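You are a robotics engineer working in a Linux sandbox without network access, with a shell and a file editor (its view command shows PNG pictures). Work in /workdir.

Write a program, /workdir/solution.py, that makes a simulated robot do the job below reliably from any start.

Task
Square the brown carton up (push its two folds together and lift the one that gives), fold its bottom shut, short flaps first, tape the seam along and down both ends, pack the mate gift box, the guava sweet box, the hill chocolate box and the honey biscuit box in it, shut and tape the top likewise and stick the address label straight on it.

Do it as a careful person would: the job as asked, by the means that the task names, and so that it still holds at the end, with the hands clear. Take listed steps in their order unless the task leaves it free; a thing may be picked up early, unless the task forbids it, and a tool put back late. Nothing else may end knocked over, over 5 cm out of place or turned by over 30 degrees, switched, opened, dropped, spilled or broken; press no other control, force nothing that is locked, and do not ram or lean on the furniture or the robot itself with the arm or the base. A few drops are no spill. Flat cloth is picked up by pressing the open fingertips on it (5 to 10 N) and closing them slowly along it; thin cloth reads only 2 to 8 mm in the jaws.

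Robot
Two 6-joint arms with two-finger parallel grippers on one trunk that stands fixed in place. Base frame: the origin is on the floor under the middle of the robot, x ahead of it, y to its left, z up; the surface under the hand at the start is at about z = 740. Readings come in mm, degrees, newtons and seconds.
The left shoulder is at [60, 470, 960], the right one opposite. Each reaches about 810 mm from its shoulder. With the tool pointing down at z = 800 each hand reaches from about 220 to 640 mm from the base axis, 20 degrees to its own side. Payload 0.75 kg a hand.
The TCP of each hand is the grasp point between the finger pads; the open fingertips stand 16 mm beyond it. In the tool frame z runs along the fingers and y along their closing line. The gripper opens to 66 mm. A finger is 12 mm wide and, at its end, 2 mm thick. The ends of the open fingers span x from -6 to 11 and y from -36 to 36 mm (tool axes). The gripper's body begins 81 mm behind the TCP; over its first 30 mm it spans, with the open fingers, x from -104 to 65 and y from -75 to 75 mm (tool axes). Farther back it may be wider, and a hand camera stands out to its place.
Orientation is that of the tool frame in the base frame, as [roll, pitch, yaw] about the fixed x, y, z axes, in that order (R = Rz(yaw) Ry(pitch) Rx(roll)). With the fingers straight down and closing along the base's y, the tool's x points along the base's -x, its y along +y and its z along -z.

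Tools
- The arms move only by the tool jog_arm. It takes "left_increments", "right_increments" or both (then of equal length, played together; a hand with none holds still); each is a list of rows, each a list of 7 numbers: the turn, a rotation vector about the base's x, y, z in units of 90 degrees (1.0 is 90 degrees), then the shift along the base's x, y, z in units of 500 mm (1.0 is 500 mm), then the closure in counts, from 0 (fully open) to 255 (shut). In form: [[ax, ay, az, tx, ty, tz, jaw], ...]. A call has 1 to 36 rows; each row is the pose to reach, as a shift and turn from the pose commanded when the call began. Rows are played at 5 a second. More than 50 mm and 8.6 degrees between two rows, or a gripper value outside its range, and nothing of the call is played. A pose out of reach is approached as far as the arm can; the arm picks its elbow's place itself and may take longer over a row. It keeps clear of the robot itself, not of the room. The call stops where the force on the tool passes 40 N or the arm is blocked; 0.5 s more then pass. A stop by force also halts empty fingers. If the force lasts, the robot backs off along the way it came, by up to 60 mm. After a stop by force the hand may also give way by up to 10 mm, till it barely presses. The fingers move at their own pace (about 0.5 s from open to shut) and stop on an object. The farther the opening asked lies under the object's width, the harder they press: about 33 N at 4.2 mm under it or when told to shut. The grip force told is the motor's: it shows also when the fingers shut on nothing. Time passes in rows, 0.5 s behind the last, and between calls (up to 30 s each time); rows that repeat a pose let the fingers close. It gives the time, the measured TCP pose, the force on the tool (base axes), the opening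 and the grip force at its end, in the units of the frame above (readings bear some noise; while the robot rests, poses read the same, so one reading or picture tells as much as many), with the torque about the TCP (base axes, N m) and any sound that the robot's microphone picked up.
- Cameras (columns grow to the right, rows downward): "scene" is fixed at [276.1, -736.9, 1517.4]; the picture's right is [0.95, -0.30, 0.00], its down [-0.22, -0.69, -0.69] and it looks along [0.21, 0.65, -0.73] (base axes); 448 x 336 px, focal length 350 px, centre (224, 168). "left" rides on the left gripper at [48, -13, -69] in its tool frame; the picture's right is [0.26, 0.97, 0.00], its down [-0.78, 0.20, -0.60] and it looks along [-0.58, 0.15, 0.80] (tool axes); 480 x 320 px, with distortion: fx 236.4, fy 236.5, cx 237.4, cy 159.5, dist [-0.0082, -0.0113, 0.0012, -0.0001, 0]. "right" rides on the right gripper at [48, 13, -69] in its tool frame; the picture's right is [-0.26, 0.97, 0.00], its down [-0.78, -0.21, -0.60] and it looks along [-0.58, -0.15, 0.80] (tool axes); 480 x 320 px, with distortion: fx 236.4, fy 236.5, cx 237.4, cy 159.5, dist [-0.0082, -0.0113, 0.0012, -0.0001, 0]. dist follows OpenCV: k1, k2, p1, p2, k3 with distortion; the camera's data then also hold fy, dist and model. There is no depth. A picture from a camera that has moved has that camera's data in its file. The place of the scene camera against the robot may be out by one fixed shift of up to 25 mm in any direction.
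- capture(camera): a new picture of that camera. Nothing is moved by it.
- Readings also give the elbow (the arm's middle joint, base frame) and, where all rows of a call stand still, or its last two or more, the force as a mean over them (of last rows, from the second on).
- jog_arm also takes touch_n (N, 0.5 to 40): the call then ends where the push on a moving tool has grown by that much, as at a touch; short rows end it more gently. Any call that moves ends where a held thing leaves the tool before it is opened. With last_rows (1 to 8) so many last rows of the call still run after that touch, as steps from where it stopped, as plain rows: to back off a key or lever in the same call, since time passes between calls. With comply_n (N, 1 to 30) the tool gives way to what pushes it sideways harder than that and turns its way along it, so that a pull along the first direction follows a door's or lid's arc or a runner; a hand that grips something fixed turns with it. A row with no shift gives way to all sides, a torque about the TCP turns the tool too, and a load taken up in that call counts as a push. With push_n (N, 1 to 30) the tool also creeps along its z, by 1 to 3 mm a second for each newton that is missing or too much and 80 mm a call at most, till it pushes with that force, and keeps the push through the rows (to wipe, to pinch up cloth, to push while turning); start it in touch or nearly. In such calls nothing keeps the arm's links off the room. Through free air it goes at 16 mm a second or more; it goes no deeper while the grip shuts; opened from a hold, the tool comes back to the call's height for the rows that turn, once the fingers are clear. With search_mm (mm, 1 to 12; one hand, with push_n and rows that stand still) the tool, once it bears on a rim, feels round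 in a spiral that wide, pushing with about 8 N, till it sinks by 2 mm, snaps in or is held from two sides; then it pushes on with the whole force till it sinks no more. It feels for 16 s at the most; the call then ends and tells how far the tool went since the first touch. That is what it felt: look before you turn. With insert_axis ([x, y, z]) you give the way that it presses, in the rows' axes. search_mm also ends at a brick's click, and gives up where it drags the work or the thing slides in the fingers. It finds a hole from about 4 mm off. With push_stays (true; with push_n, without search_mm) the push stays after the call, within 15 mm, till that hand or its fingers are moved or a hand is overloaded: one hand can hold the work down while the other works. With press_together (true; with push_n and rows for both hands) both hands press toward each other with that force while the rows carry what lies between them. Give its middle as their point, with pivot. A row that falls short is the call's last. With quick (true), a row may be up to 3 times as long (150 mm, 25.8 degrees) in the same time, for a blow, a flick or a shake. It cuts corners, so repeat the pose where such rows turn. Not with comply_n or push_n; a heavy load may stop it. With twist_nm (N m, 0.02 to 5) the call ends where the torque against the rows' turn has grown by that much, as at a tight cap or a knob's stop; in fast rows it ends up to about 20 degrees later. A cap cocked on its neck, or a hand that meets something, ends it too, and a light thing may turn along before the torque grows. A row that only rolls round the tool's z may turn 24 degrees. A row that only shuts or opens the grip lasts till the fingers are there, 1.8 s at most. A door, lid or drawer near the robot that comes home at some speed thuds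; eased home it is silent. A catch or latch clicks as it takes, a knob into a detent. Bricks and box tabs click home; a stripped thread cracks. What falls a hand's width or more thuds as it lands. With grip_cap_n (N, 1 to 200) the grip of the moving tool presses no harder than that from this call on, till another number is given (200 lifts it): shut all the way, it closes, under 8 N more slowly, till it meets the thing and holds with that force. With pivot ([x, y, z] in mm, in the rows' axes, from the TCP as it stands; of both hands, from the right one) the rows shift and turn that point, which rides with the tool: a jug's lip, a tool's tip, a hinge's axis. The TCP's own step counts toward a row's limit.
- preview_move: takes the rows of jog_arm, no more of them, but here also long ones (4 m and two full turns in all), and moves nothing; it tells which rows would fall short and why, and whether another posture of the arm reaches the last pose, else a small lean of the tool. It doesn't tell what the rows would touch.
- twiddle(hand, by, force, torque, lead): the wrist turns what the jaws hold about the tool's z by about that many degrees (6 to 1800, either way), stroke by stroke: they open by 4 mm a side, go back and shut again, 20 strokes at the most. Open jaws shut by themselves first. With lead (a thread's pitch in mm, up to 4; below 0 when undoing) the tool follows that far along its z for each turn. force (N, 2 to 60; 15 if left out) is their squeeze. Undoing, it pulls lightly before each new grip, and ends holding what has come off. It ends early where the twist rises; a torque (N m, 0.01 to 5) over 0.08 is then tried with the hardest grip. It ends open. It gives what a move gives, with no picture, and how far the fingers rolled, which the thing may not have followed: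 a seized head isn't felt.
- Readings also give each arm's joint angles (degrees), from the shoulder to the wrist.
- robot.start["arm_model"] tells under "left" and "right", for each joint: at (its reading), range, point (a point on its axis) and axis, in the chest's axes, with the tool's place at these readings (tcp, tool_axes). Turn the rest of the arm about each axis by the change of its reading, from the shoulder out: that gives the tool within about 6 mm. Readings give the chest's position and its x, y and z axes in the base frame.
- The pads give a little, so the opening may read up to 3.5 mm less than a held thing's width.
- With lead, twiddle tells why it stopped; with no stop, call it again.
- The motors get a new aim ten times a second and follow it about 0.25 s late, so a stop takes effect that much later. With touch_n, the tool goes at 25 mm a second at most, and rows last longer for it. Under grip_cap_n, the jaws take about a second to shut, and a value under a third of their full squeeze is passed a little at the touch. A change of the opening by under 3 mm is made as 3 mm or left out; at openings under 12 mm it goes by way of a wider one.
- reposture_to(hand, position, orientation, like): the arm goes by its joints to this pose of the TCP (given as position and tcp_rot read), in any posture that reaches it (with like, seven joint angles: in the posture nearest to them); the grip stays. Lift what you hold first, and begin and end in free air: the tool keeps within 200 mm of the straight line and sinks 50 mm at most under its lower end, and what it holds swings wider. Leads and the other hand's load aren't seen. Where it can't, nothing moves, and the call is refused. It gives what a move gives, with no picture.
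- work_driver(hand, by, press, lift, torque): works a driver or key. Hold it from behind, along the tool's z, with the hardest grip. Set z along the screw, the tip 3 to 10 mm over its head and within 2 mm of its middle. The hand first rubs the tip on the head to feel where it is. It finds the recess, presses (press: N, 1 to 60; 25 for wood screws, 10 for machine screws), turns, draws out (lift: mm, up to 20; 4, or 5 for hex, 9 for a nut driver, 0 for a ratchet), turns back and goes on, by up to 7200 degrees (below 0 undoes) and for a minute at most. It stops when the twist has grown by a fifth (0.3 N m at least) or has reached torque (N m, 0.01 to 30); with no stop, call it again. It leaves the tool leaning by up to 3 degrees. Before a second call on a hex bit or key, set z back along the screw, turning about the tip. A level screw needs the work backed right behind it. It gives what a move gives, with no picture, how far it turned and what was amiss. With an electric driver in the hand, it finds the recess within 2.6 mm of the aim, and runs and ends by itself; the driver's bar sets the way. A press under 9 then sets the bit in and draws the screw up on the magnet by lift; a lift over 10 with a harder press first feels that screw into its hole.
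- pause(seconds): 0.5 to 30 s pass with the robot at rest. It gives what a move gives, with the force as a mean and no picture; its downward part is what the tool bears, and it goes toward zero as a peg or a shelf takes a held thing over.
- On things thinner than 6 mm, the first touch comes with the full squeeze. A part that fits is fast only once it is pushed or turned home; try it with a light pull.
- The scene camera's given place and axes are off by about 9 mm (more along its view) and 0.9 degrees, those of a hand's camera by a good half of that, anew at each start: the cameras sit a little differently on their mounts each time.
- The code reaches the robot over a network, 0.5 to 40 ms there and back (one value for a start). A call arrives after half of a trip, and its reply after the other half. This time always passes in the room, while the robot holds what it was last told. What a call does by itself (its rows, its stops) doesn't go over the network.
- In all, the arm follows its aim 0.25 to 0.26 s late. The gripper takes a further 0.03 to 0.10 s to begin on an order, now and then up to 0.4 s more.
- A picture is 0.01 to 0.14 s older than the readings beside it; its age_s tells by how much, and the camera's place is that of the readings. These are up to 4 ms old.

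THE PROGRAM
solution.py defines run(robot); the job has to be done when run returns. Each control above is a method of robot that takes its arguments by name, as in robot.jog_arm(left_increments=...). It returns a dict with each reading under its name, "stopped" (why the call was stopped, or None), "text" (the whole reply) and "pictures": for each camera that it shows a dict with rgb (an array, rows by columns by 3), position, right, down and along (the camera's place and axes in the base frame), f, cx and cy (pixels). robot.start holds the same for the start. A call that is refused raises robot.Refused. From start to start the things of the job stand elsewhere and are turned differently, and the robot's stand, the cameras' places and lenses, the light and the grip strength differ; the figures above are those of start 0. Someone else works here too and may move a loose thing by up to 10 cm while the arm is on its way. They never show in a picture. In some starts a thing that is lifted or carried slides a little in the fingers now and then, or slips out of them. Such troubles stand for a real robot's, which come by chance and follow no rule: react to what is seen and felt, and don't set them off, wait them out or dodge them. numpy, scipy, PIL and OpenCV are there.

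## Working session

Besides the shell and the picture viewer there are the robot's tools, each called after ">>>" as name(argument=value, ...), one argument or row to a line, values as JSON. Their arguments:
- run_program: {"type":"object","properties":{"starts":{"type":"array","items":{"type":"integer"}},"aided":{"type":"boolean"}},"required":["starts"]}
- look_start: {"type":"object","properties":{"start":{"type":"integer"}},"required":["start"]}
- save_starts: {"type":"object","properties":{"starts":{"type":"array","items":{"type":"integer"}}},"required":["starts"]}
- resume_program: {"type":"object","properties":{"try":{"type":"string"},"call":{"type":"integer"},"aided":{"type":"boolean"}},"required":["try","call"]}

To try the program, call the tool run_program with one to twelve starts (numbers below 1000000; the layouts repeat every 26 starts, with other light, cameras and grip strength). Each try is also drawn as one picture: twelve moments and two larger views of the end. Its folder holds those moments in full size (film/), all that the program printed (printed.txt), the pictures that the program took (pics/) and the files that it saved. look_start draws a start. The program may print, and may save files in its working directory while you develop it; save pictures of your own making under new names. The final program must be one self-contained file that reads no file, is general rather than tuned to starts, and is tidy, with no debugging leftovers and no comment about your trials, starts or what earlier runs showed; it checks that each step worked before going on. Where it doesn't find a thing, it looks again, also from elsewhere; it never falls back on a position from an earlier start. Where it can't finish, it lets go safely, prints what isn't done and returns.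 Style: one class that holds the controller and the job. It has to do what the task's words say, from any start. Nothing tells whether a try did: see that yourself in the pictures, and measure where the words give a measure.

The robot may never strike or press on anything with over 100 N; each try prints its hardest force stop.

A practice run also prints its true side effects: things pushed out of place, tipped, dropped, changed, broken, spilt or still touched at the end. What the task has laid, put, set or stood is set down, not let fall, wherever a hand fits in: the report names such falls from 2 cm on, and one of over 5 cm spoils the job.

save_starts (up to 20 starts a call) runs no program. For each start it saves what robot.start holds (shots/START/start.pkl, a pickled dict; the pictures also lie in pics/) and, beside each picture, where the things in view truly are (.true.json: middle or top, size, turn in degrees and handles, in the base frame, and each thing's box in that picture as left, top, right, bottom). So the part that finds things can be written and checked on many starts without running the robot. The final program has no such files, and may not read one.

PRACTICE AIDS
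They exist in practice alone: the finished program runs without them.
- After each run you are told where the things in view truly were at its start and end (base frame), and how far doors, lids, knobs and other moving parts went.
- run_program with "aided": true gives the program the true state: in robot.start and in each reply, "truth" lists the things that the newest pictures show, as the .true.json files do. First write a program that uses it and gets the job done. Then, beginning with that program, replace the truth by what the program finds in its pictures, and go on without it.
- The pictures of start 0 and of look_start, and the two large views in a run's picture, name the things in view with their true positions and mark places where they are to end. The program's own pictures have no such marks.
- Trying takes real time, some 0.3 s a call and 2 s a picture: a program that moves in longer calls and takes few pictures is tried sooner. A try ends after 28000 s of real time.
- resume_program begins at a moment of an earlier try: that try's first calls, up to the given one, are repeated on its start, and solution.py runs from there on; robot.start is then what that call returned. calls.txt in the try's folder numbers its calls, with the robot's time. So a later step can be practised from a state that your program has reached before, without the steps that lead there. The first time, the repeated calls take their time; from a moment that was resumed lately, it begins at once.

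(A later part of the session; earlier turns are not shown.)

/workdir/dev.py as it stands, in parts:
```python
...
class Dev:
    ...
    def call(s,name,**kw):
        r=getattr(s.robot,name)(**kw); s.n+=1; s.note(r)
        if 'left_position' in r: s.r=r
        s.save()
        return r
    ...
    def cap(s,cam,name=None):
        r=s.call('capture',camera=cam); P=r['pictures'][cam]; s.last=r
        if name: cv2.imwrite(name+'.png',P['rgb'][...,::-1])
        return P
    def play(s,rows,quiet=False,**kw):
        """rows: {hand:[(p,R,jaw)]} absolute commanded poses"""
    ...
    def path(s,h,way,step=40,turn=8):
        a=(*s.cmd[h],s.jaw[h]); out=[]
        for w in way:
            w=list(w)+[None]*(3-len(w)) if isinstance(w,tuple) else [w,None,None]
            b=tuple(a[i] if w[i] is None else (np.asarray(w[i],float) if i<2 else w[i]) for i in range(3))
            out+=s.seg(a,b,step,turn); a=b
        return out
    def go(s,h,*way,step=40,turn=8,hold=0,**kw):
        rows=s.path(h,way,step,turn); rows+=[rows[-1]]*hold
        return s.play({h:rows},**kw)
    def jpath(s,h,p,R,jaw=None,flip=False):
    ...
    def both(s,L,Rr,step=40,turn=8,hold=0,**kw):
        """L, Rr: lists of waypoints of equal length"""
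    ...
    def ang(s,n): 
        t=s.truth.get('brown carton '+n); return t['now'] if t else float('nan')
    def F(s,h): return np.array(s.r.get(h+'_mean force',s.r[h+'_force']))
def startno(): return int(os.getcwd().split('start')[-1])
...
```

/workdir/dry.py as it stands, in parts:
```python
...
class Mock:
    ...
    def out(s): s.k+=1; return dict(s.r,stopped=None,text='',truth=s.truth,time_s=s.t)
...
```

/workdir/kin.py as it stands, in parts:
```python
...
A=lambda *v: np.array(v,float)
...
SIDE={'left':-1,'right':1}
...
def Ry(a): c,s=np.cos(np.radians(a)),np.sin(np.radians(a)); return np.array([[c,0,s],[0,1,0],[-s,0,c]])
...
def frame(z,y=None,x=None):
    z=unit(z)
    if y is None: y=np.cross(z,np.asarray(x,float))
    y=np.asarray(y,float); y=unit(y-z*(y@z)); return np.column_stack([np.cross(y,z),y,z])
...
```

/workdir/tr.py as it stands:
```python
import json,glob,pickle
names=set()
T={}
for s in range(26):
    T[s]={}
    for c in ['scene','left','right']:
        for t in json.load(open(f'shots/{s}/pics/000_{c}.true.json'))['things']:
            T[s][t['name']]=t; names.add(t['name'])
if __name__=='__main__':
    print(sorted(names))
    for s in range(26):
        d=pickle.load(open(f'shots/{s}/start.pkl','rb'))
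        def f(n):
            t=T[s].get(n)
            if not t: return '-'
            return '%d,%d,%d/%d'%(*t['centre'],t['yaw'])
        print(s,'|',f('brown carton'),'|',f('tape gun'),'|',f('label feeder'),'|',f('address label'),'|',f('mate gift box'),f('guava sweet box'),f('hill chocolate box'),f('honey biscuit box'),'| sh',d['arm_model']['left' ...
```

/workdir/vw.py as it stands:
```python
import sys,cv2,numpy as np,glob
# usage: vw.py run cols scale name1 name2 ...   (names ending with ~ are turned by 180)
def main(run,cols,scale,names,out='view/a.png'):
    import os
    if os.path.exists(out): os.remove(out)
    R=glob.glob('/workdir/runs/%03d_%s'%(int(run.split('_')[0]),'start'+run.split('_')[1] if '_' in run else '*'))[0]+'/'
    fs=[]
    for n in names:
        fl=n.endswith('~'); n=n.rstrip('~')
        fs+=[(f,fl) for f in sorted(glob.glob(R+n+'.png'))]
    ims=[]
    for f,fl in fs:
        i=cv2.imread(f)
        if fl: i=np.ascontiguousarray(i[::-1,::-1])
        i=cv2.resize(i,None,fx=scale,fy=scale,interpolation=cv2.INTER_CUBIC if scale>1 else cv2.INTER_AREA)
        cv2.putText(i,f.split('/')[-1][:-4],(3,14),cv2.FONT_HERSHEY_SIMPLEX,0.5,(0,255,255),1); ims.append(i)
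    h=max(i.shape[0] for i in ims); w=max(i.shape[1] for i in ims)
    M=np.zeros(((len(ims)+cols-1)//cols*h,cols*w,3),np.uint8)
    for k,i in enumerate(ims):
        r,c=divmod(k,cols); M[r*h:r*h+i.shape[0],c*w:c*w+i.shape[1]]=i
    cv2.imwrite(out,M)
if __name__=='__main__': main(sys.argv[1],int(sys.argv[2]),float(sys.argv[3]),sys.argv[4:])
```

>>> resume_program(
  try="022_start13",
  call=29,
  aided=true,
)

```text
start 13: the program crashed; ended at 35 s after 3 calls; force stops 0; side effects: parcel right is still touched; parcel back is still touched; picture: runs/024_start13/film.png
truly, at the start (base frame, mm): brown carton middle [417.0, -67.0, 742.0], turned -90.0 degrees; mate gift box middle [360.0, 134.0, 760.0], turned 50.0 degrees; brown carton inside top [372.0, -67.0, 828.0], turned -90.0 degrees; guava sweet box middle [309.0, 264.0, 757.0], turned -138.0 degrees; hill chocolate box middle [490.0, 172.0, 753.0], turned -16.0 degrees; honey biscuit box middle [434.0, 314.0, 760.0], turned -30.0 degrees; address label middle [613.0, 115.0, 815.0], turned -76.0 degrees; brown carton left bottom flap middle [327.0, -31.0, 749.0], turned to 0.0 degrees (shut 90.0, open 0.0); brown carton front bottom flap middle [323.0, -66.0, 742.0], turned to 0.0 degrees (shut 90.0, open 0.0); brown carton left wall middle [417.0, -32.0, 749.0], turned to 2.0 degrees (shut 90.0, open 0.0); brown carton left top flap middle [507.0, -32.0, 749.0], turned to 0.0 degrees (shut 90.0, open 0.0); brown carton back bottom flap middle [322.0, -236.0, 752.0], turned to 0.0 degrees (shut 90.0, open 0.0); brown carton front top flap middle [510.0, -68.0, 742.0], turned to 0.0 degrees (shut 90.0, open 0.0); brown carton back wall middle [416.0, -237.0, 752.0], turned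 to 178.0 degrees (shut 90.0, open 0.0); brown carton back top flap middle [509.0, -237.0, 752.0], turned to 0.0 degrees (shut 90.0, open 0.0); label feeder middle [638.0, 121.0, 777.0], turned -76.0 degrees
truly, at the end (base frame, mm): brown carton middle [422.0, -91.0, 742.0], turned -89.0 degrees; mate gift box middle [360.0, 134.0, 760.0], turned 50.0 degrees; brown carton inside top [377.0, -91.0, 828.0], turned -89.0 degrees; guava sweet box middle [309.0, 264.0, 757.0], turned -138.0 degrees; hill chocolate box middle [490.0, 172.0, 753.0], turned -16.0 degrees; honey biscuit box middle [434.0, 314.0, 760.0], turned -30.0 degrees; address label middle [613.0, 115.0, 815.0], turned -76.0 degrees; brown carton back wall middle [421.0, 30.0, 866.0], turned to 45.0 degrees (shut 90.0, open 0.0); brown carton right wall middle [423.0, -151.0, 805.0], turned to 135.0 degrees (shut 90.0, open 0.0); brown carton back bottom flap middle [327.0, 29.0, 865.0], turned to 0.1 degrees (shut 90.0, open 0.0); brown carton back top flap middle [514.0, 31.0, 865.0], turned to 0.1 degrees (shut 90.0, open 0.0); brown carton right bottom flap middle [333.0, -153.0, 805.0], turned to -0.0 degrees (shut 90.0, open 0.0); brown carton right top flap middle [513.0, -151.0, 805.0], turned to -0.0 degrees (shut 90.0, open 0.0); brown carton front bottom flap middle [328.0, -92.0, 742.0], turned to 0.0 degrees (shut 90.0, open 0.0); brown carton left wall middle [420.0, 91.0, 802.0], turned to 135.0 degrees (shut 90.0, open 0.0); brown carton left bottom flap middle [330.0, 90.0, 802.0], turned to -0.0 degrees (shut 90.0, open 0.0)
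truly, parts that move: brown carton left bottom flap turns from 90 (shut) to 0 (open) degrees: 0 at the start, 0 to 0 on the way, -0 at the end; brown carton front bottom flap turns from 90 (shut) to 0 (open) degrees: 0 at the start, 0 to 0 on the way, 0 at the end; brown carton left wall turns from 90 (shut) to 0 (open) degrees: 2 at the start, 2 to 135 on the way, 135 at the end; brown carton left top flap turns from 90 (shut) to 0 (open) degrees: 0 at the start, 0 to 0 on the way, -0 at the end; brown carton back bottom flap turns from 90 (shut) to 0 (open) degrees: 0 at the start, 0 to 0.1 on the way, 0.1 at the end; brown carton front top flap turns from 90 (shut) to 0 (open) degrees: 0 at the start, 0 to 0 on the way, 0 at the end; brown carton back wall turns from 90 (shut) to 0 (open) degrees: 178 at the start, 45 to 178 on the way, 45 at the end; brown carton back top flap turns from 90 (shut) to 0 (open) degrees: 0 at the start, 0 to 0.1 on the way, 0.1 at the end
Traceback (most recent call last):
  File "solution.py", line 15, in run
    d.go('right',*[at(a) for a in np.linspace(102,top,5)],step=12,hold=1,quiet=True); st(top,'s%d'%top)
                                                                                      ~~^^^^^^^^^^^^^^^
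  File "solution.py", line 8, in st
    d.cap('scene',pic); c=d.truth['brown carton']
                          ~~~~~~~^^^^^^^^^^^^^^^^
KeyError: 'brown carton'
```

```bash
cd /workdir; python3 - <<'E'
s=open('dev.py').read()
s=s.replace("    def F(s,h)","""    def state(s,tag='',cam='scene',pic=None):
        s.truth={}; s.cap(cam,pic); out=[]
        for n,t in sorted(s.truth.items()):
            if 'now' in t: out.append('%s %.0f'%(''.join(w[0] for w in n.split()[2:]),t['now']))
        c=s.truth.get('brown carton') or s.truth.get('brown carton back wall') or {}
        print('#%d'%s.n,tag,'front' if 'brown carton' in s.truth else 'back',c.get('centre'),c.get('yaw'),c.get('tilt'),' '.join(out))
    def F(s,h)""")
open('dev.py','w').write(s)
E
cat > solution.py <<'E'
import sys; sys.path.insert(0,'/workdir')
from dev import *
def tilt(t): return frame(A(0,np.sin(np.radians(t)),-np.cos(np.radians(t))),Y)
def run(robot):
    d=Dev(robot,(24,32))
    RR=tilt(35); tipR=A(0,-33,16)
    H=A(421,-211,744)
    def at(phi,r=160):
        a=np.radians(phi); return (H+r*A(0,-np.cos(a),np.sin(a))-RR@tipR,RR)
    d.go('right',*[at(a,168) for a in np.linspace(130,95,5)],at(92,210),step=12,hold=3,quiet=True); d.state('free',pic='a0')
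    d.go('right',d.c('right')+A(-20,-150,30),quiet=True); d.state('free',pic='a1')
    d.call('pause',seconds=15); d.state('free',pic='a2')
E
python3 dry.py 13 24 32 2>&1
```

```text
calls 6 time 21 pics 3
```

>>> resume_program(
  try="024_start13",
  call=32,
  aided=true,
)

```text
start 13: the program ran to its end; ended at 56 s after 6 calls; force stops 0; side effects: none; picture: runs/025_start13/film.png
truly, at the start (base frame, mm): brown carton middle [417.0, -67.0, 742.0], turned -90.0 degrees; mate gift box middle [360.0, 134.0, 760.0], turned 50.0 degrees; brown carton inside top [372.0, -67.0, 828.0], turned -90.0 degrees; guava sweet box middle [309.0, 264.0, 757.0], turned -138.0 degrees; hill chocolate box middle [490.0, 172.0, 753.0], turned -16.0 degrees; honey biscuit box middle [434.0, 314.0, 760.0], turned -30.0 degrees; address label middle [613.0, 115.0, 815.0], turned -76.0 degrees; brown carton left bottom flap middle [327.0, -31.0, 749.0], turned to 0.0 degrees (shut 90.0, open 0.0); brown carton front bottom flap middle [323.0, -66.0, 742.0], turned to 0.0 degrees (shut 90.0, open 0.0); brown carton left wall middle [417.0, -32.0, 749.0], turned to 2.0 degrees (shut 90.0, open 0.0); brown carton left top flap middle [507.0, -32.0, 749.0], turned to 0.0 degrees (shut 90.0, open 0.0); brown carton back bottom flap middle [322.0, -236.0, 752.0], turned to 0.0 degrees (shut 90.0, open 0.0); brown carton front top flap middle [510.0, -68.0, 742.0], turned to 0.0 degrees (shut 90.0, open 0.0); brown carton back wall middle [416.0, -237.0, 752.0], turned to 178.0 degrees (shut 90.0, open 0.0); brown carton back top flap middle [509.0, -237.0, 752.0], turned to 0.0 degrees (shut 90.0, open 0.0); label feeder middle [638.0, 121.0, 777.0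], turned -76.0 degrees
truly, at the end (base frame, mm): brown carton middle [422.0, -101.0, 742.0], turned -90.0 degrees; mate gift box middle [360.0, 134.0, 760.0], turned 50.0 degrees; guava sweet box middle [309.0, 264.0, 757.0], turned -138.0 degrees; hill chocolate box middle [490.0, 172.0, 753.0], turned -16.0 degrees; honey biscuit box middle [434.0, 314.0, 760.0], turned -30.0 degrees; address label middle [613.0, 115.0, 815.0], turned -76.0 degrees; brown carton back wall middle [422.0, -155.0, 907.0], turned to 108.6 degrees (shut 90.0, open 0.0); brown carton right wall middle [423.0, -250.0, 824.0], turned to 71.4 degrees (shut 90.0, open 0.0); brown carton right bottom flap middle [333.0, -250.0, 823.0], turned to -0.0 degrees (shut 90.0, open 0.0); brown carton back bottom flap middle [329.0, -156.0, 907.0], turned to 0.1 degrees (shut 90.0, open 0.0); brown carton right top flap middle [513.0, -249.0, 823.0], turned to -0.0 degrees (shut 90.0, open 0.0); brown carton back top flap middle [516.0, -155.0, 907.0], turned to 0.1 degrees (shut 90.0, open 0.0); brown carton left wall middle [422.0, -6.0, 825.0], turned to 71.4 degrees (shut 90.0, open 0.0); brown carton left bottom flap middle [332.0, -7.0, 825.0], turned to -0.0 degrees (shut 90.0, open 0.0); red tape gun middle [469.0, -462.0, 769.0], turned 33.0 degrees; brown carton left top flap middle [512.0, -6.0, 825.0], turned to -0.0 degrees (shut 90.0, open 0.0)
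truly, parts that move: brown carton left bottom flap turns from 90 (shut) to 0 (open) degrees: 0 at the start, 0 to 0 on the way, -0 at the end; brown carton front bottom flap turns from 90 (shut) to 0 (open) degrees: 0 at the start, 0 to 0 on the way, 0 at the end; brown carton left wall turns from 90 (shut) to 0 (open) degrees: 2 at the start, 2 to 135 on the way, 71.4 at the end; brown carton left top flap turns from 90 (shut) to 0 (open) degrees: 0 at the start, 0 to 0 on the way, -0 at the end; brown carton back bottom flap turns from 90 (shut) to 0 (open) degrees: 0 at the start, 0 to 0.1 on the way, 0.1 at the end; brown carton front top flap turns from 90 (shut) to 0 (open) degrees: 0 at the start, 0 to 0 on the way, 0 at the end; brown carton back wall turns from 90 (shut) to 0 (open) degrees: 178 at the start, 45 to 178 on the way, 108.6 at the end; brown carton back top flap turns from 90 (shut) to 0 (open) degrees: 0 at the start, 0 to 0.1 on the way, 0.1 at the end
#34 free back [422.0, -153.0, 907.0] None None bbf 0 btf 0 bw 108 fbf 0 lbf -0 ltf -0 lw 72 rbf -0 rtf -0 rw 72
#36 free back [422.0, -155.0, 907.0] None None bbf 0 btf 0 bw 109 lbf -0 ltf -0 lw 71 rbf -0 rtf -0 rw 71
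#38 free back [422.0, -155.0, 907.0] None None bbf 0 btf 0 bw 109 lbf -0 ltf -0 lw 71 rbf -0 rtf -0 rw 71
```

```bash
cd /workdir; cat > solution.py <<'E'
import sys; sys.path.insert(0,'/workdir')
from dev import *
def tilt(t): return frame(A(0,np.sin(np.radians(t)),-np.cos(np.radians(t))),Y)
def run(robot):
    d=Dev(robot,(24,32))
    RR=tilt(35); tipR=A(0,-33,16)
    H=A(421,-211,744)
    def at(phi,r=160):
        a=np.radians(phi); return (H+r*A(0,-np.cos(a),np.sin(a))-RR@tipR,RR)
    d.go('right',*[at(a,163) for a in (135,140,146)],step=12,hold=2,quiet=True); d.state('over')
    d.go('right',*[at(a,170) for a in np.linspace(140,100,5)],at(95,210),step=12,hold=1,quiet=True)
    d.go('right',d.c('right')+A(-20,-150,30),quiet=True); d.state('free',pic='a1')
    b=A(*d.truth['brown carton back wall']['centre']); C=A(b[0],b[1]-85*np.cos(np.radians(d.ang('back wall'))),827)
    tau=np.radians(30)
    def hand(h,c,th,gap):
        s=SIDE[h]; R=Ry(th-45)@frame(A(0,s*np.cos(tau),-np.sin(tau)),x=-Z)
        return (c+Ry(th)@A(0,-s*(120+gap),23)-R@A(0,0,16),R,0)
    d.play({h:d.jpath(h,hand(h,C,0,45)[0]+Z*40,hand(h,C,0,45)[1],0) for h in SIDE},quiet=True)
    d.both(*[[hand(h,C,0,30)] for h in SIDE],hold=2)
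    d.both(*[[hand(h,C,0,-18)] for h in SIDE],step=8,hold=2); d.state('held',pic='a2'); d.cap('left','a3')
    def c(th,m): a=np.radians(th); return A(C[0]-30*th/90,C[1],740+137*np.sin(a)+87*np.cos(a)+m)
    d.both(*[[hand(h,c(th,25),th,-18) for th in (0,15,30,45)] for h in SIDE],step=15,turn=6); d.state('mid',pic='a4')
    d.both(*[[hand(h,c(th,25),th,-18) for th in (60,75,90)] for h in SIDE],step=15,turn=6,hold=1); d.state('up',pic='a5')
    d.both(*[[hand(h,c(90,-3),90,-18)] for h in SIDE],step=8,hold=2); d.state('down')
    d.both(*[[hand(h,c(90,-3),90,25),hand(h,c(90,40),90,60)] for h in SIDE],step=10,hold=2); d.state('free',pic='a6')
E
python3 dry.py 13 24 32 2>&1
```

```text
calls 18 time 27 pics 8
```

>>> resume_program(
  try="024_start13",
  call=32,
  aided=true,
)

```text
start 13: the program ran to its end; ended at 59 s after 18 calls; force stops 0; side effects: none; picture: runs/026_start13/film.png
truly, at the start (base frame, mm): brown carton middle [417.0, -67.0, 742.0], turned -90.0 degrees; mate gift box middle [360.0, 134.0, 760.0], turned 50.0 degrees; brown carton inside top [372.0, -67.0, 828.0], turned -90.0 degrees; guava sweet box middle [309.0, 264.0, 757.0], turned -138.0 degrees; hill chocolate box middle [490.0, 172.0, 753.0], turned -16.0 degrees; honey biscuit box middle [434.0, 314.0, 760.0], turned -30.0 degrees; address label middle [613.0, 115.0, 815.0], turned -76.0 degrees; brown carton left bottom flap middle [327.0, -31.0, 749.0], turned to 0.0 degrees (shut 90.0, open 0.0); brown carton front bottom flap middle [323.0, -66.0, 742.0], turned to 0.0 degrees (shut 90.0, open 0.0); brown carton left wall middle [417.0, -32.0, 749.0], turned to 2.0 degrees (shut 90.0, open 0.0); brown carton left top flap middle [507.0, -32.0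, 749.0], turned to 0.0 degrees (shut 90.0, open 0.0); brown carton back bottom flap middle [322.0, -236.0, 752.0], turned to 0.0 degrees (shut 90.0, open 0.0); brown carton front top flap middle [510.0, -68.0, 742.0], turned to 0.0 degrees (shut 90.0, open 0.0); brown carton back wall middle [416.0, -237.0, 752.0], turned to 178.0 degrees (shut 90.0, open 0.0); brown carton back top flap middle [509.0, -237.0, 752.0], turned to 0.0 degrees (shut 90.0, open 0.0); label feeder middle [638.0, 121.0, 777.0], turned -76.0 degrees
truly, at the end (base frame, mm): mate gift box middle [360.0, 140.0, 760.0], turned 49.0 degrees; guava sweet box middle [309.0, 264.0, 757.0], turned -138.0 degrees; hill chocolate box middle [490.0, 172.0, 753.0], turned -16.0 degrees; honey biscuit box middle [434.0, 314.0, 760.0], turned -30.0 degrees; address label middle [613.0, 115.0, 815.0], turned -76.0 degrees; brown carton left wall middle [419.0, -96.0, 826.0], turned to 74.8 degrees (shut 90.0, open 0.0); brown carton right bottom flap middle [357.0, -347.0, 825.0], turned to 1.4 degrees (shut 90.0, open 0.0); brown carton left bottom flap middle [330.0, -107.0, 826.0], turned to 1.5 degrees (shut 90.0, open 0.0); brown carton right wall middle [447.0, -338.0, 825.0], turned to 74.8 degrees (shut 90.0, open 0.0); brown carton left top flap middle [509.0, -87.0, 826.0], turned to 1.1 degrees (shut 90.0, open 0.0); brown carton back bottom flap middle [342.0, -250.0, 910.0], turned to -0.4 degrees (shut 90.0, open 0.0); brown carton back wall middle [436.0, -239.0, 910.0], turned to 105.2 degrees (shut 90.0, open 0.0); brown carton right top flap middle [536.0, -329.0, 825.0], turned to -1.0 degrees (shut 90.0, open 0.0); brown carton back top flap middle [529.0, -229.0, 910.0], turned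 to -0.6 degrees (shut 90.0, open 0.0); label feeder middle [638.0, 121.0, 777.0], turned -76.0 degrees; leaflet middle [801.0, -233.0, 873.0], turned -96.0 degrees
truly, parts that move: brown carton left bottom flap turns from 90 (shut) to 0 (open) degrees: 0 at the start, 0 to 2.2 on the way, 1.5 at the end; brown carton front bottom flap turns from 90 (shut) to 0 (open) degrees: 0 at the start, 0 to 1.3 on the way, 0.1 at the end; brown carton left wall turns from 90 (shut) to 0 (open) degrees: 2 at the start, 2 to 135 on the way, 74.8 at the end; brown carton left top flap turns from 90 (shut) to 0 (open) degrees: 0 at the start, 0 to 4.7 on the way, 1.1 at the end; brown carton back bottom flap turns from 90 (shut) to 0 (open) degrees: 0 at the start, -0.5 to 0.3 on the way, -0.4 at the end; brown carton front top flap turns from 90 (shut) to 0 (open) degrees: 0 at the start, 0 to 1 on the way, 1 at the end; brown carton back wall turns from 90 (shut) to 0 (open) degrees: 178 at the start, 45 to 178 on the way, 105.2 at the end; brown carton back top flap turns from 90 (shut) to 0 (open) degrees: 0 at the start, -2 to 0.1 on the way, -0.6 at the end
-58.7 851.7] e [ 0.7  5.1 -4. ] [ 1.6  1.5 -1.5] F [-3.   5.4  3.4] w 65.5 q [ 53  41  97 146  28 156]
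#39  r p [ 391.2 -389.6  859.6] e [1.9 1.9 3.9] [-0.4  0.7  1.7] F [ 1.1 -0.7  2.7] w 66.0 q [-19  23 135  83  70 154]
#40  l p [ 389.7 -107.   850. ] e [ 0.4  4.8 -5.7] [ 1.6  1.  -1.8] F [-4.4  8.   3.2] w 65.5 q [ 57  46  85 146  22 158]
#40  r p [ 391.3 -343.7  854.3] e [ 2.  -0.2 -1.4] [-0.2  1.8  1. ] F [ 3.3 -3.  -4.7] w 66.0 q [-10  23 138  93  66 153]
#41 held back [447.0, -251.0, 962.0] None None bbf 0 bw 133 fbf 1 ftf 1 lbf 1 ltf 1 lw 47 rbf 0 rtf -1 rw 47
   ['left hand out of reach, approached as far as the arm can: row 3 (row 3: joint 6 at its end (1 is at the shoulder); short by 3.0 mm and 1.0 degrees)']
#43  l p [ 385.6 -107.7  866. ] e [-10.7   4.1 -81.7] [  1.9 -40.2  -2.8] F [-1.9  1.6 -4.6] w 65.5 q [ 57  44  84 133  18 174]
#43  r p [ 389.4 -343.7  888.2] e [ -6.9  -0.2 -59.5] [  0.2 -37.8   1.3] F [-1.  -1.6 -5.1] w 66.0 q [-10  15 137  86  65 168]
#44 mid back [438.0, -249.0, 965.0] None None bbf 0 bw 135 fbf 1 ftf 1 lbf 1 ltf 1 lw 45 rbf 0 rtf -1 rw 45
   ['left hand out of reach, approached as far as the arm can: row 1 (row 1: joint 6 at its end (1 is at the shoulder); short by 1.0 mm and 4.0 degrees)']
#45  l p [ 385.1 -107.8  865.9] e [ -8.6   4.  -41.8] [  0.6 -85.7  -4.1] F [-3.4  2.3 -5.3] w 65.5 q [ 57  44  84 132  18 174]
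#45  r p [ 389.3 -343.1  888. ] e [ -4.4   0.4 -19.7] [  0.9 -78.1   1. ] F [-0.6 -2.5 -5.3] w 66.0 q [-10  15 136  83  65 175]
#46 up back [437.0, -249.0, 965.0] None None bbf 0 bw 135 fbf 1 ftf 1 lbf 1 ltf 1 lw 45 rbf 0 rtf -1 rw 45
#47  l p [ 387.8 -108.9  857.7] e [ -5.9   2.9 -22. ] [ -0.2 -84.6  -1.3] F [-0.9  4.3  4. ] w 65.5 q [ 57  45  84 140  20 168]
#47  r p [ 390.4 -343.   865.5] e [ -3.3   0.5 -14.2] [  0.9 -78.7   1.2] F [-2.7 -2.7  3. ] w 66.0 q [-10  20 136  85  65 169]
#48 down back [445.0, -254.0, 959.0] None None bbf -0 bw 135 fbf 0 ftf 1 lbf 2 ltf 1 lw 45 rbf 3 rtf -1 rw 45
   ['right hand out of reach, approached as far as the arm can: row 10 (row 10: joint 6 at its end (1 is at the shoulder); short by 9.0 mm and 0.0 degrees)']
#49  l p [384.  -40.2 882.8] e [ -9.7  -6.4 -39.9] [  0.  -84.3  -2.3] F [ 3.3 -6.3 -4.2] w 65.5 q [ 52  34 101 136  26 168]
#49  r p [ 387.7 -403.6  887.8] e [ -6.   17.9 -34.9] [  1.8 -78.2   1.8] F [ 0.2  1.2 -4.3] w 66.0 q [-21  17 132  72  72 175]
#50 free back [436.0, -239.0, 910.0] None None bbf -0 btf -1 bw 105 fbf 0 lbf 2 ltf 1 lw 75 rbf 1 rtf -1 rw 75
```

```bash
cd /workdir; head -8 runs/026_start13/printed.txt | cut -c1-220; python3 vw.py 26 3 1.0 a1 a2 a6
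```

```text
#34 over back [425.0, 46.0, 865.0] None None bbf 0 btf -2 bw 45 fbf 0 lbf 2 ltf 5 lw 135 rbf -0 rtf -0 rw 135
#37 free back [395.0, -222.0, 943.0] None None bbf 0 btf -1 bw 86 fbf 0 lbf 1 ltf 1 lw 94 rbf -0 rtf -0 rw 94
#39  l p [390.  -58.7 851.7] e [ 0.7  5.1 -4. ] [ 1.6  1.5 -1.5] F [-3.   5.4  3.4] w 65.5 q [ 53  41  97 146  28 156]
#39  r p [ 391.2 -389.6  859.6] e [1.9 1.9 3.9] [-0.4  0.7  1.7] F [ 1.1 -0.7  2.7] w 66.0 q [-19  23 135  83  70 154]
#40  l p [ 389.7 -107.   850. ] e [ 0.4  4.8 -5.7] [ 1.6  1.  -1.8] F [-4.4  8.   3.2] w 65.5 q [ 57  46  85 146  22 158]
#40  r p [ 391.3 -343.7  854.3] e [ 2.  -0.2 -1.4] [-0.2  1.8  1. ] F [ 3.3 -3.  -4.7] w 66.0 q [-10  23 138  93  66 153]
#41 held back [447.0, -251.0, 962.0] None None bbf 0 bw 133 fbf 1 ftf 1 lbf 1 ltf 1 lw 47 rbf 0 rtf -1 rw 47
   ['left hand out of reach, approached as far as the arm can: row 3 (row 3: joint 6 at its end (1 is at the shoulder); short by 3.0 mm and 1.0 degrees)']
```

View /workdir/view/a.png

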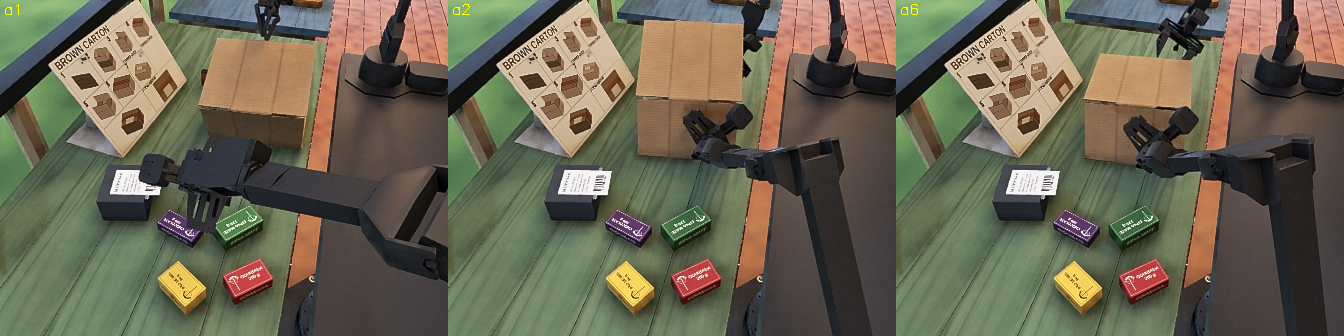

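```bash
cd /workdir; cat > solution.py <<'E'
import sys; sys.path.insert(0,'/workdir')
from dev import *
def run(robot):
    d=Dev(robot,(25,36))
    C=A(422,-131,827)
    tau=np.radians(30)
    def hand(h,c,th,gap):
        s=SIDE[h]; R=Ry(th-45)@frame(A(0,s*np.cos(tau),-np.sin(tau)),x=Z)
        return (c+Ry(th)@A(0,-s*(120+gap),23)-R@A(0,0,16),R,0)
    d.go('right',d.c('right')+A(0,-60,0),quiet=True)
    d.play({h:d.jpath(h,hand(h,C,0,55)[0]+Z*40,hand(h,C,0,55)[1],0) for h in SIDE},quiet=True)
    d.both(*[[hand(h,C,0,35)] for h in SIDE],hold=2,quiet=True); d.state('near')
    d.both(*[[hand(h,C,0,-20)] for h in SIDE],step=8,hold=2); d.state('held',pic='a2'); d.cap('left','a3')
    def c(th,m): a=np.radians(th); return A(C[0]-20*th/90,C[1]+50*th/90,740+137*np.sin(a)+87*np.cos(a)+m)
    d.both(*[[hand(h,c(th,25),th,-20) for th in (0,15,30,45)] for h in SIDE],step=15,turn=6,quiet=True); d.state('mid',pic='a4')
    d.both(*[[hand(h,c(th,25),th,-20) for th in (60,75,90)] for h in SIDE],step=15,turn=6,hold=1); d.state('up',pic='a5')
    d.both(*[[hand(h,c(90,-3),90,-20)] for h in SIDE],step=8,hold=2); d.state('down')
    d.both(*[[hand(h,c(90,-3),90,25),hand(h,c(90,40),90,60)] for h in SIDE],step=10,hold=2,quiet=True); d.state('free',pic='a6')
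E
python3 dry.py 13 25 36 2>&1
```

```text
calls 15 time 17 pics 7
```

>>> resume_program(
  try="025_start13",
  call=36,
  aided=true,
)

```text
start 13: the program ran to its end; ended at 58 s after 15 calls; force stops 0; side effects: none; picture: runs/027_start13/film.png
truly, at the start (base frame, mm): brown carton middle [417.0, -67.0, 742.0], turned -90.0 degrees; mate gift box middle [360.0, 134.0, 760.0], turned 50.0 degrees; brown carton inside top [372.0, -67.0, 828.0], turned -90.0 degrees; guava sweet box middle [309.0, 264.0, 757.0], turned -138.0 degrees; hill chocolate box middle [490.0, 172.0, 753.0], turned -16.0 degrees; honey biscuit box middle [434.0, 314.0, 760.0], turned -30.0 degrees; address label middle [613.0, 115.0, 815.0], turned -76.0 degrees; brown carton left bottom flap middle [327.0, -31.0, 749.0], turned to 0.0 degrees (shut 90.0, open 0.0); brown carton front bottom flap middle [323.0, -66.0, 742.0], turned to 0.0 degrees (shut 90.0, open 0.0); brown carton left wall middle [417.0, -32.0, 749.0], turned to 2.0 degrees (shut 90.0, open 0.0); brown carton left top flap middle [507.0, -32.0, 749.0], turned to 0.0 degrees (shut 90.0, open 0.0); brown carton back bottom flap middle [322.0, -236.0, 752.0], turned to 0.0 degrees (shut 90.0, open 0.0); brown carton front top flap middle [510.0, -68.0, 742.0], turned to 0.0 degrees (shut 90.0, open 0.0); brown carton back wall middle [416.0, -237.0, 752.0], turned to 178.0 degrees (shut 90.0, open 0.0); brown carton back top flap middle [509.0, -237.0, 752.0], turned to 0.0 degrees (shut 90.0, open 0.0); label feeder middle [638.0, 121.0, 777.0], turned -76.0 degrees
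truly, at the end (base frame, mm): mate gift box middle [355.0, 158.0, 760.0], turned 30.0 degrees; brown carton inside top [355.0, -9.0, 828.0], turned -86.0 degrees; guava sweet box middle [309.0, 264.0, 757.0], turned -138.0 degrees; hill chocolate box middle [490.0, 172.0, 753.0], turned -16.0 degrees; honey biscuit box middle [434.0, 314.0, 760.0], turned -30.0 degrees; address label middle [613.0, 115.0, 815.0], turned -76.0 degrees; brown carton left wall middle [396.0, 44.0, 793.0], turned to 33.8 degrees (shut 90.0, open 0.0); brown carton back wall middle [409.0, -147.0, 840.0], turned to 146.2 degrees (shut 90.0, open 0.0); brown carton right wall middle [413.0, -198.0, 789.0], turned to 33.8 degrees (shut 90.0, open 0.0); brown carton left top flap middle [486.0, 50.0, 793.0], turned to -0.0 degrees (shut 90.0, open 0.0); brown carton right top flap middle [502.0, -191.0, 789.0], turned to -0.0 degrees (shut 90.0, open 0.0); brown carton back top flap middle [503.0, -141.0, 840.0], turned to 0.2 degrees (shut 90.0, open 0.0); brown carton left bottom flap middle [306.0, 38.0, 792.0], turned to 0.3 degrees (shut 90.0, open 0.0); brown carton right bottom flap middle [323.0, -203.0, 790.0], turned to 1.2 degrees (shut 90.0, open 0.0); brown carton back bottom flap middle [316.0, -154.0, 840.0], turned to 0.2 degrees (shut 90.0, open 0.0); red tape gun middle [469.0, -462.0, 769.0], turned 33.0 degrees
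truly, parts that move: brown carton left bottom flap turns from 90 (shut) to 0 (open) degrees: 0 at the start, 0 to 0.3 on the way, 0.3 at the end; brown carton front bottom flap turns from 90 (shut) to 0 (open) degrees: 0 at the start, 0 to 0 on the way, 0 at the end; brown carton left wall turns from 90 (shut) to 0 (open) degrees: 2 at the start, 2 to 135 on the way, 33.8 at the end; brown carton left top flap turns from 90 (shut) to 0 (open) degrees: 0 at the start, 0 to 0 on the way, -0 at the end; brown carton back bottom flap turns from 90 (shut) to 0 (open) degrees: 0 at the start, 0 to 0.2 on the way, 0.2 at the end; brown carton front top flap turns from 90 (shut) to 0 (open) degrees: 0 at the start, 0 to 0.8 on the way, 0.6 at the end; brown carton back wall turns from 90 (shut) to 0 (open) degrees: 178 at the start, 45 to 178 on the way, 146.2 at the end; brown carton back top flap turns from 90 (shut) to 0 (open) degrees: 0 at the start, 0 to 0.2 on the way, 0.2 at the end
#40 near back [422.0, -155.0, 907.0] None None bbf 0 btf 0 bw 109 fbf 0 lbf -0 ltf -0 lw 71 rbf -0 rtf -0 rw 71
#41  l p [419.2  -9.9 852.6] e [ 2.9  7.2 -3.1] [ 1.7 -0.2  2. ] F [-3.5  6.3  2.8] w 65.3 q [ 48  38 103 148  32 -29]
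#41  r p [ 416.5 -246.3  856.6] e [ 0.2 -1.4  0.9] [-0.3  0.2 -2.3] F [-3.6 -2.9  2.8] w 66.0 q [ 11  24 135 116  58 -29]
#42 held back [462.0, -161.0, 961.0] None None bbf 0 bw 139 fbf 0 ftf 1 lbf -0 ltf -0 lw 41 rbf 1 rtf -0 rw 41
#45 mid back [420.0, -81.0, 920.0] None None bbf 0 btf 0 bw 106 fbf 0 lbf 0 ltf -0 lw 74 rbf 1 rtf -0 rw 74
#46  l p [425.6  31.2 905.3] e [-5.1 -1.7 -2.4] [ 2.7 -0.4 -0.9] F [-7.7  4.5  2.3] w 65.5 q [ 32  45  74  73  72 115]
#46  r p [ 431.6 -194.9  906.2] e [ 0.9 -0.  -1.5] [-2.2 -0.4 -0.3] F [-5.9 -2.9  2.3] w 66.0 q [ 13  35  94  67  82 100]
#47 up back [409.0, -131.0, 864.0] None None bbf 0 btf 0 bw 136 fbf 0 lbf 0 ltf -0 lw 44 rbf 1 rtf -0 rw 44
#48  l p [426.2  30.6 879.2] e [-4.5 -2.3 -0.5] [ 2.7 -0.2 -0.8] F [-3.2  1.7  2.1] w 65.5 q [ 32  48  74  74  71 112]
#48  r p [ 432.  -194.3  879.8] e [1.3 0.6 0.1] [-2.1 -0.2 -0.4] F [-2.1 -1.6  3.1] w 66.0 q [13 38 94 67 81 97]
#49 down back [410.0, -149.0, 837.0] None None bbf 0 btf 0 bw 147 ftf 1 lbf 0 ltf -0 lw 33 rbf 1 rtf -0 rw 33
#51 free back [409.0, -147.0, 840.0] None None bbf 0 btf 0 bw 146 fbf 0 lbf 0 ltf -0 lw 34 rbf 1 rtf -0 rw 34
```

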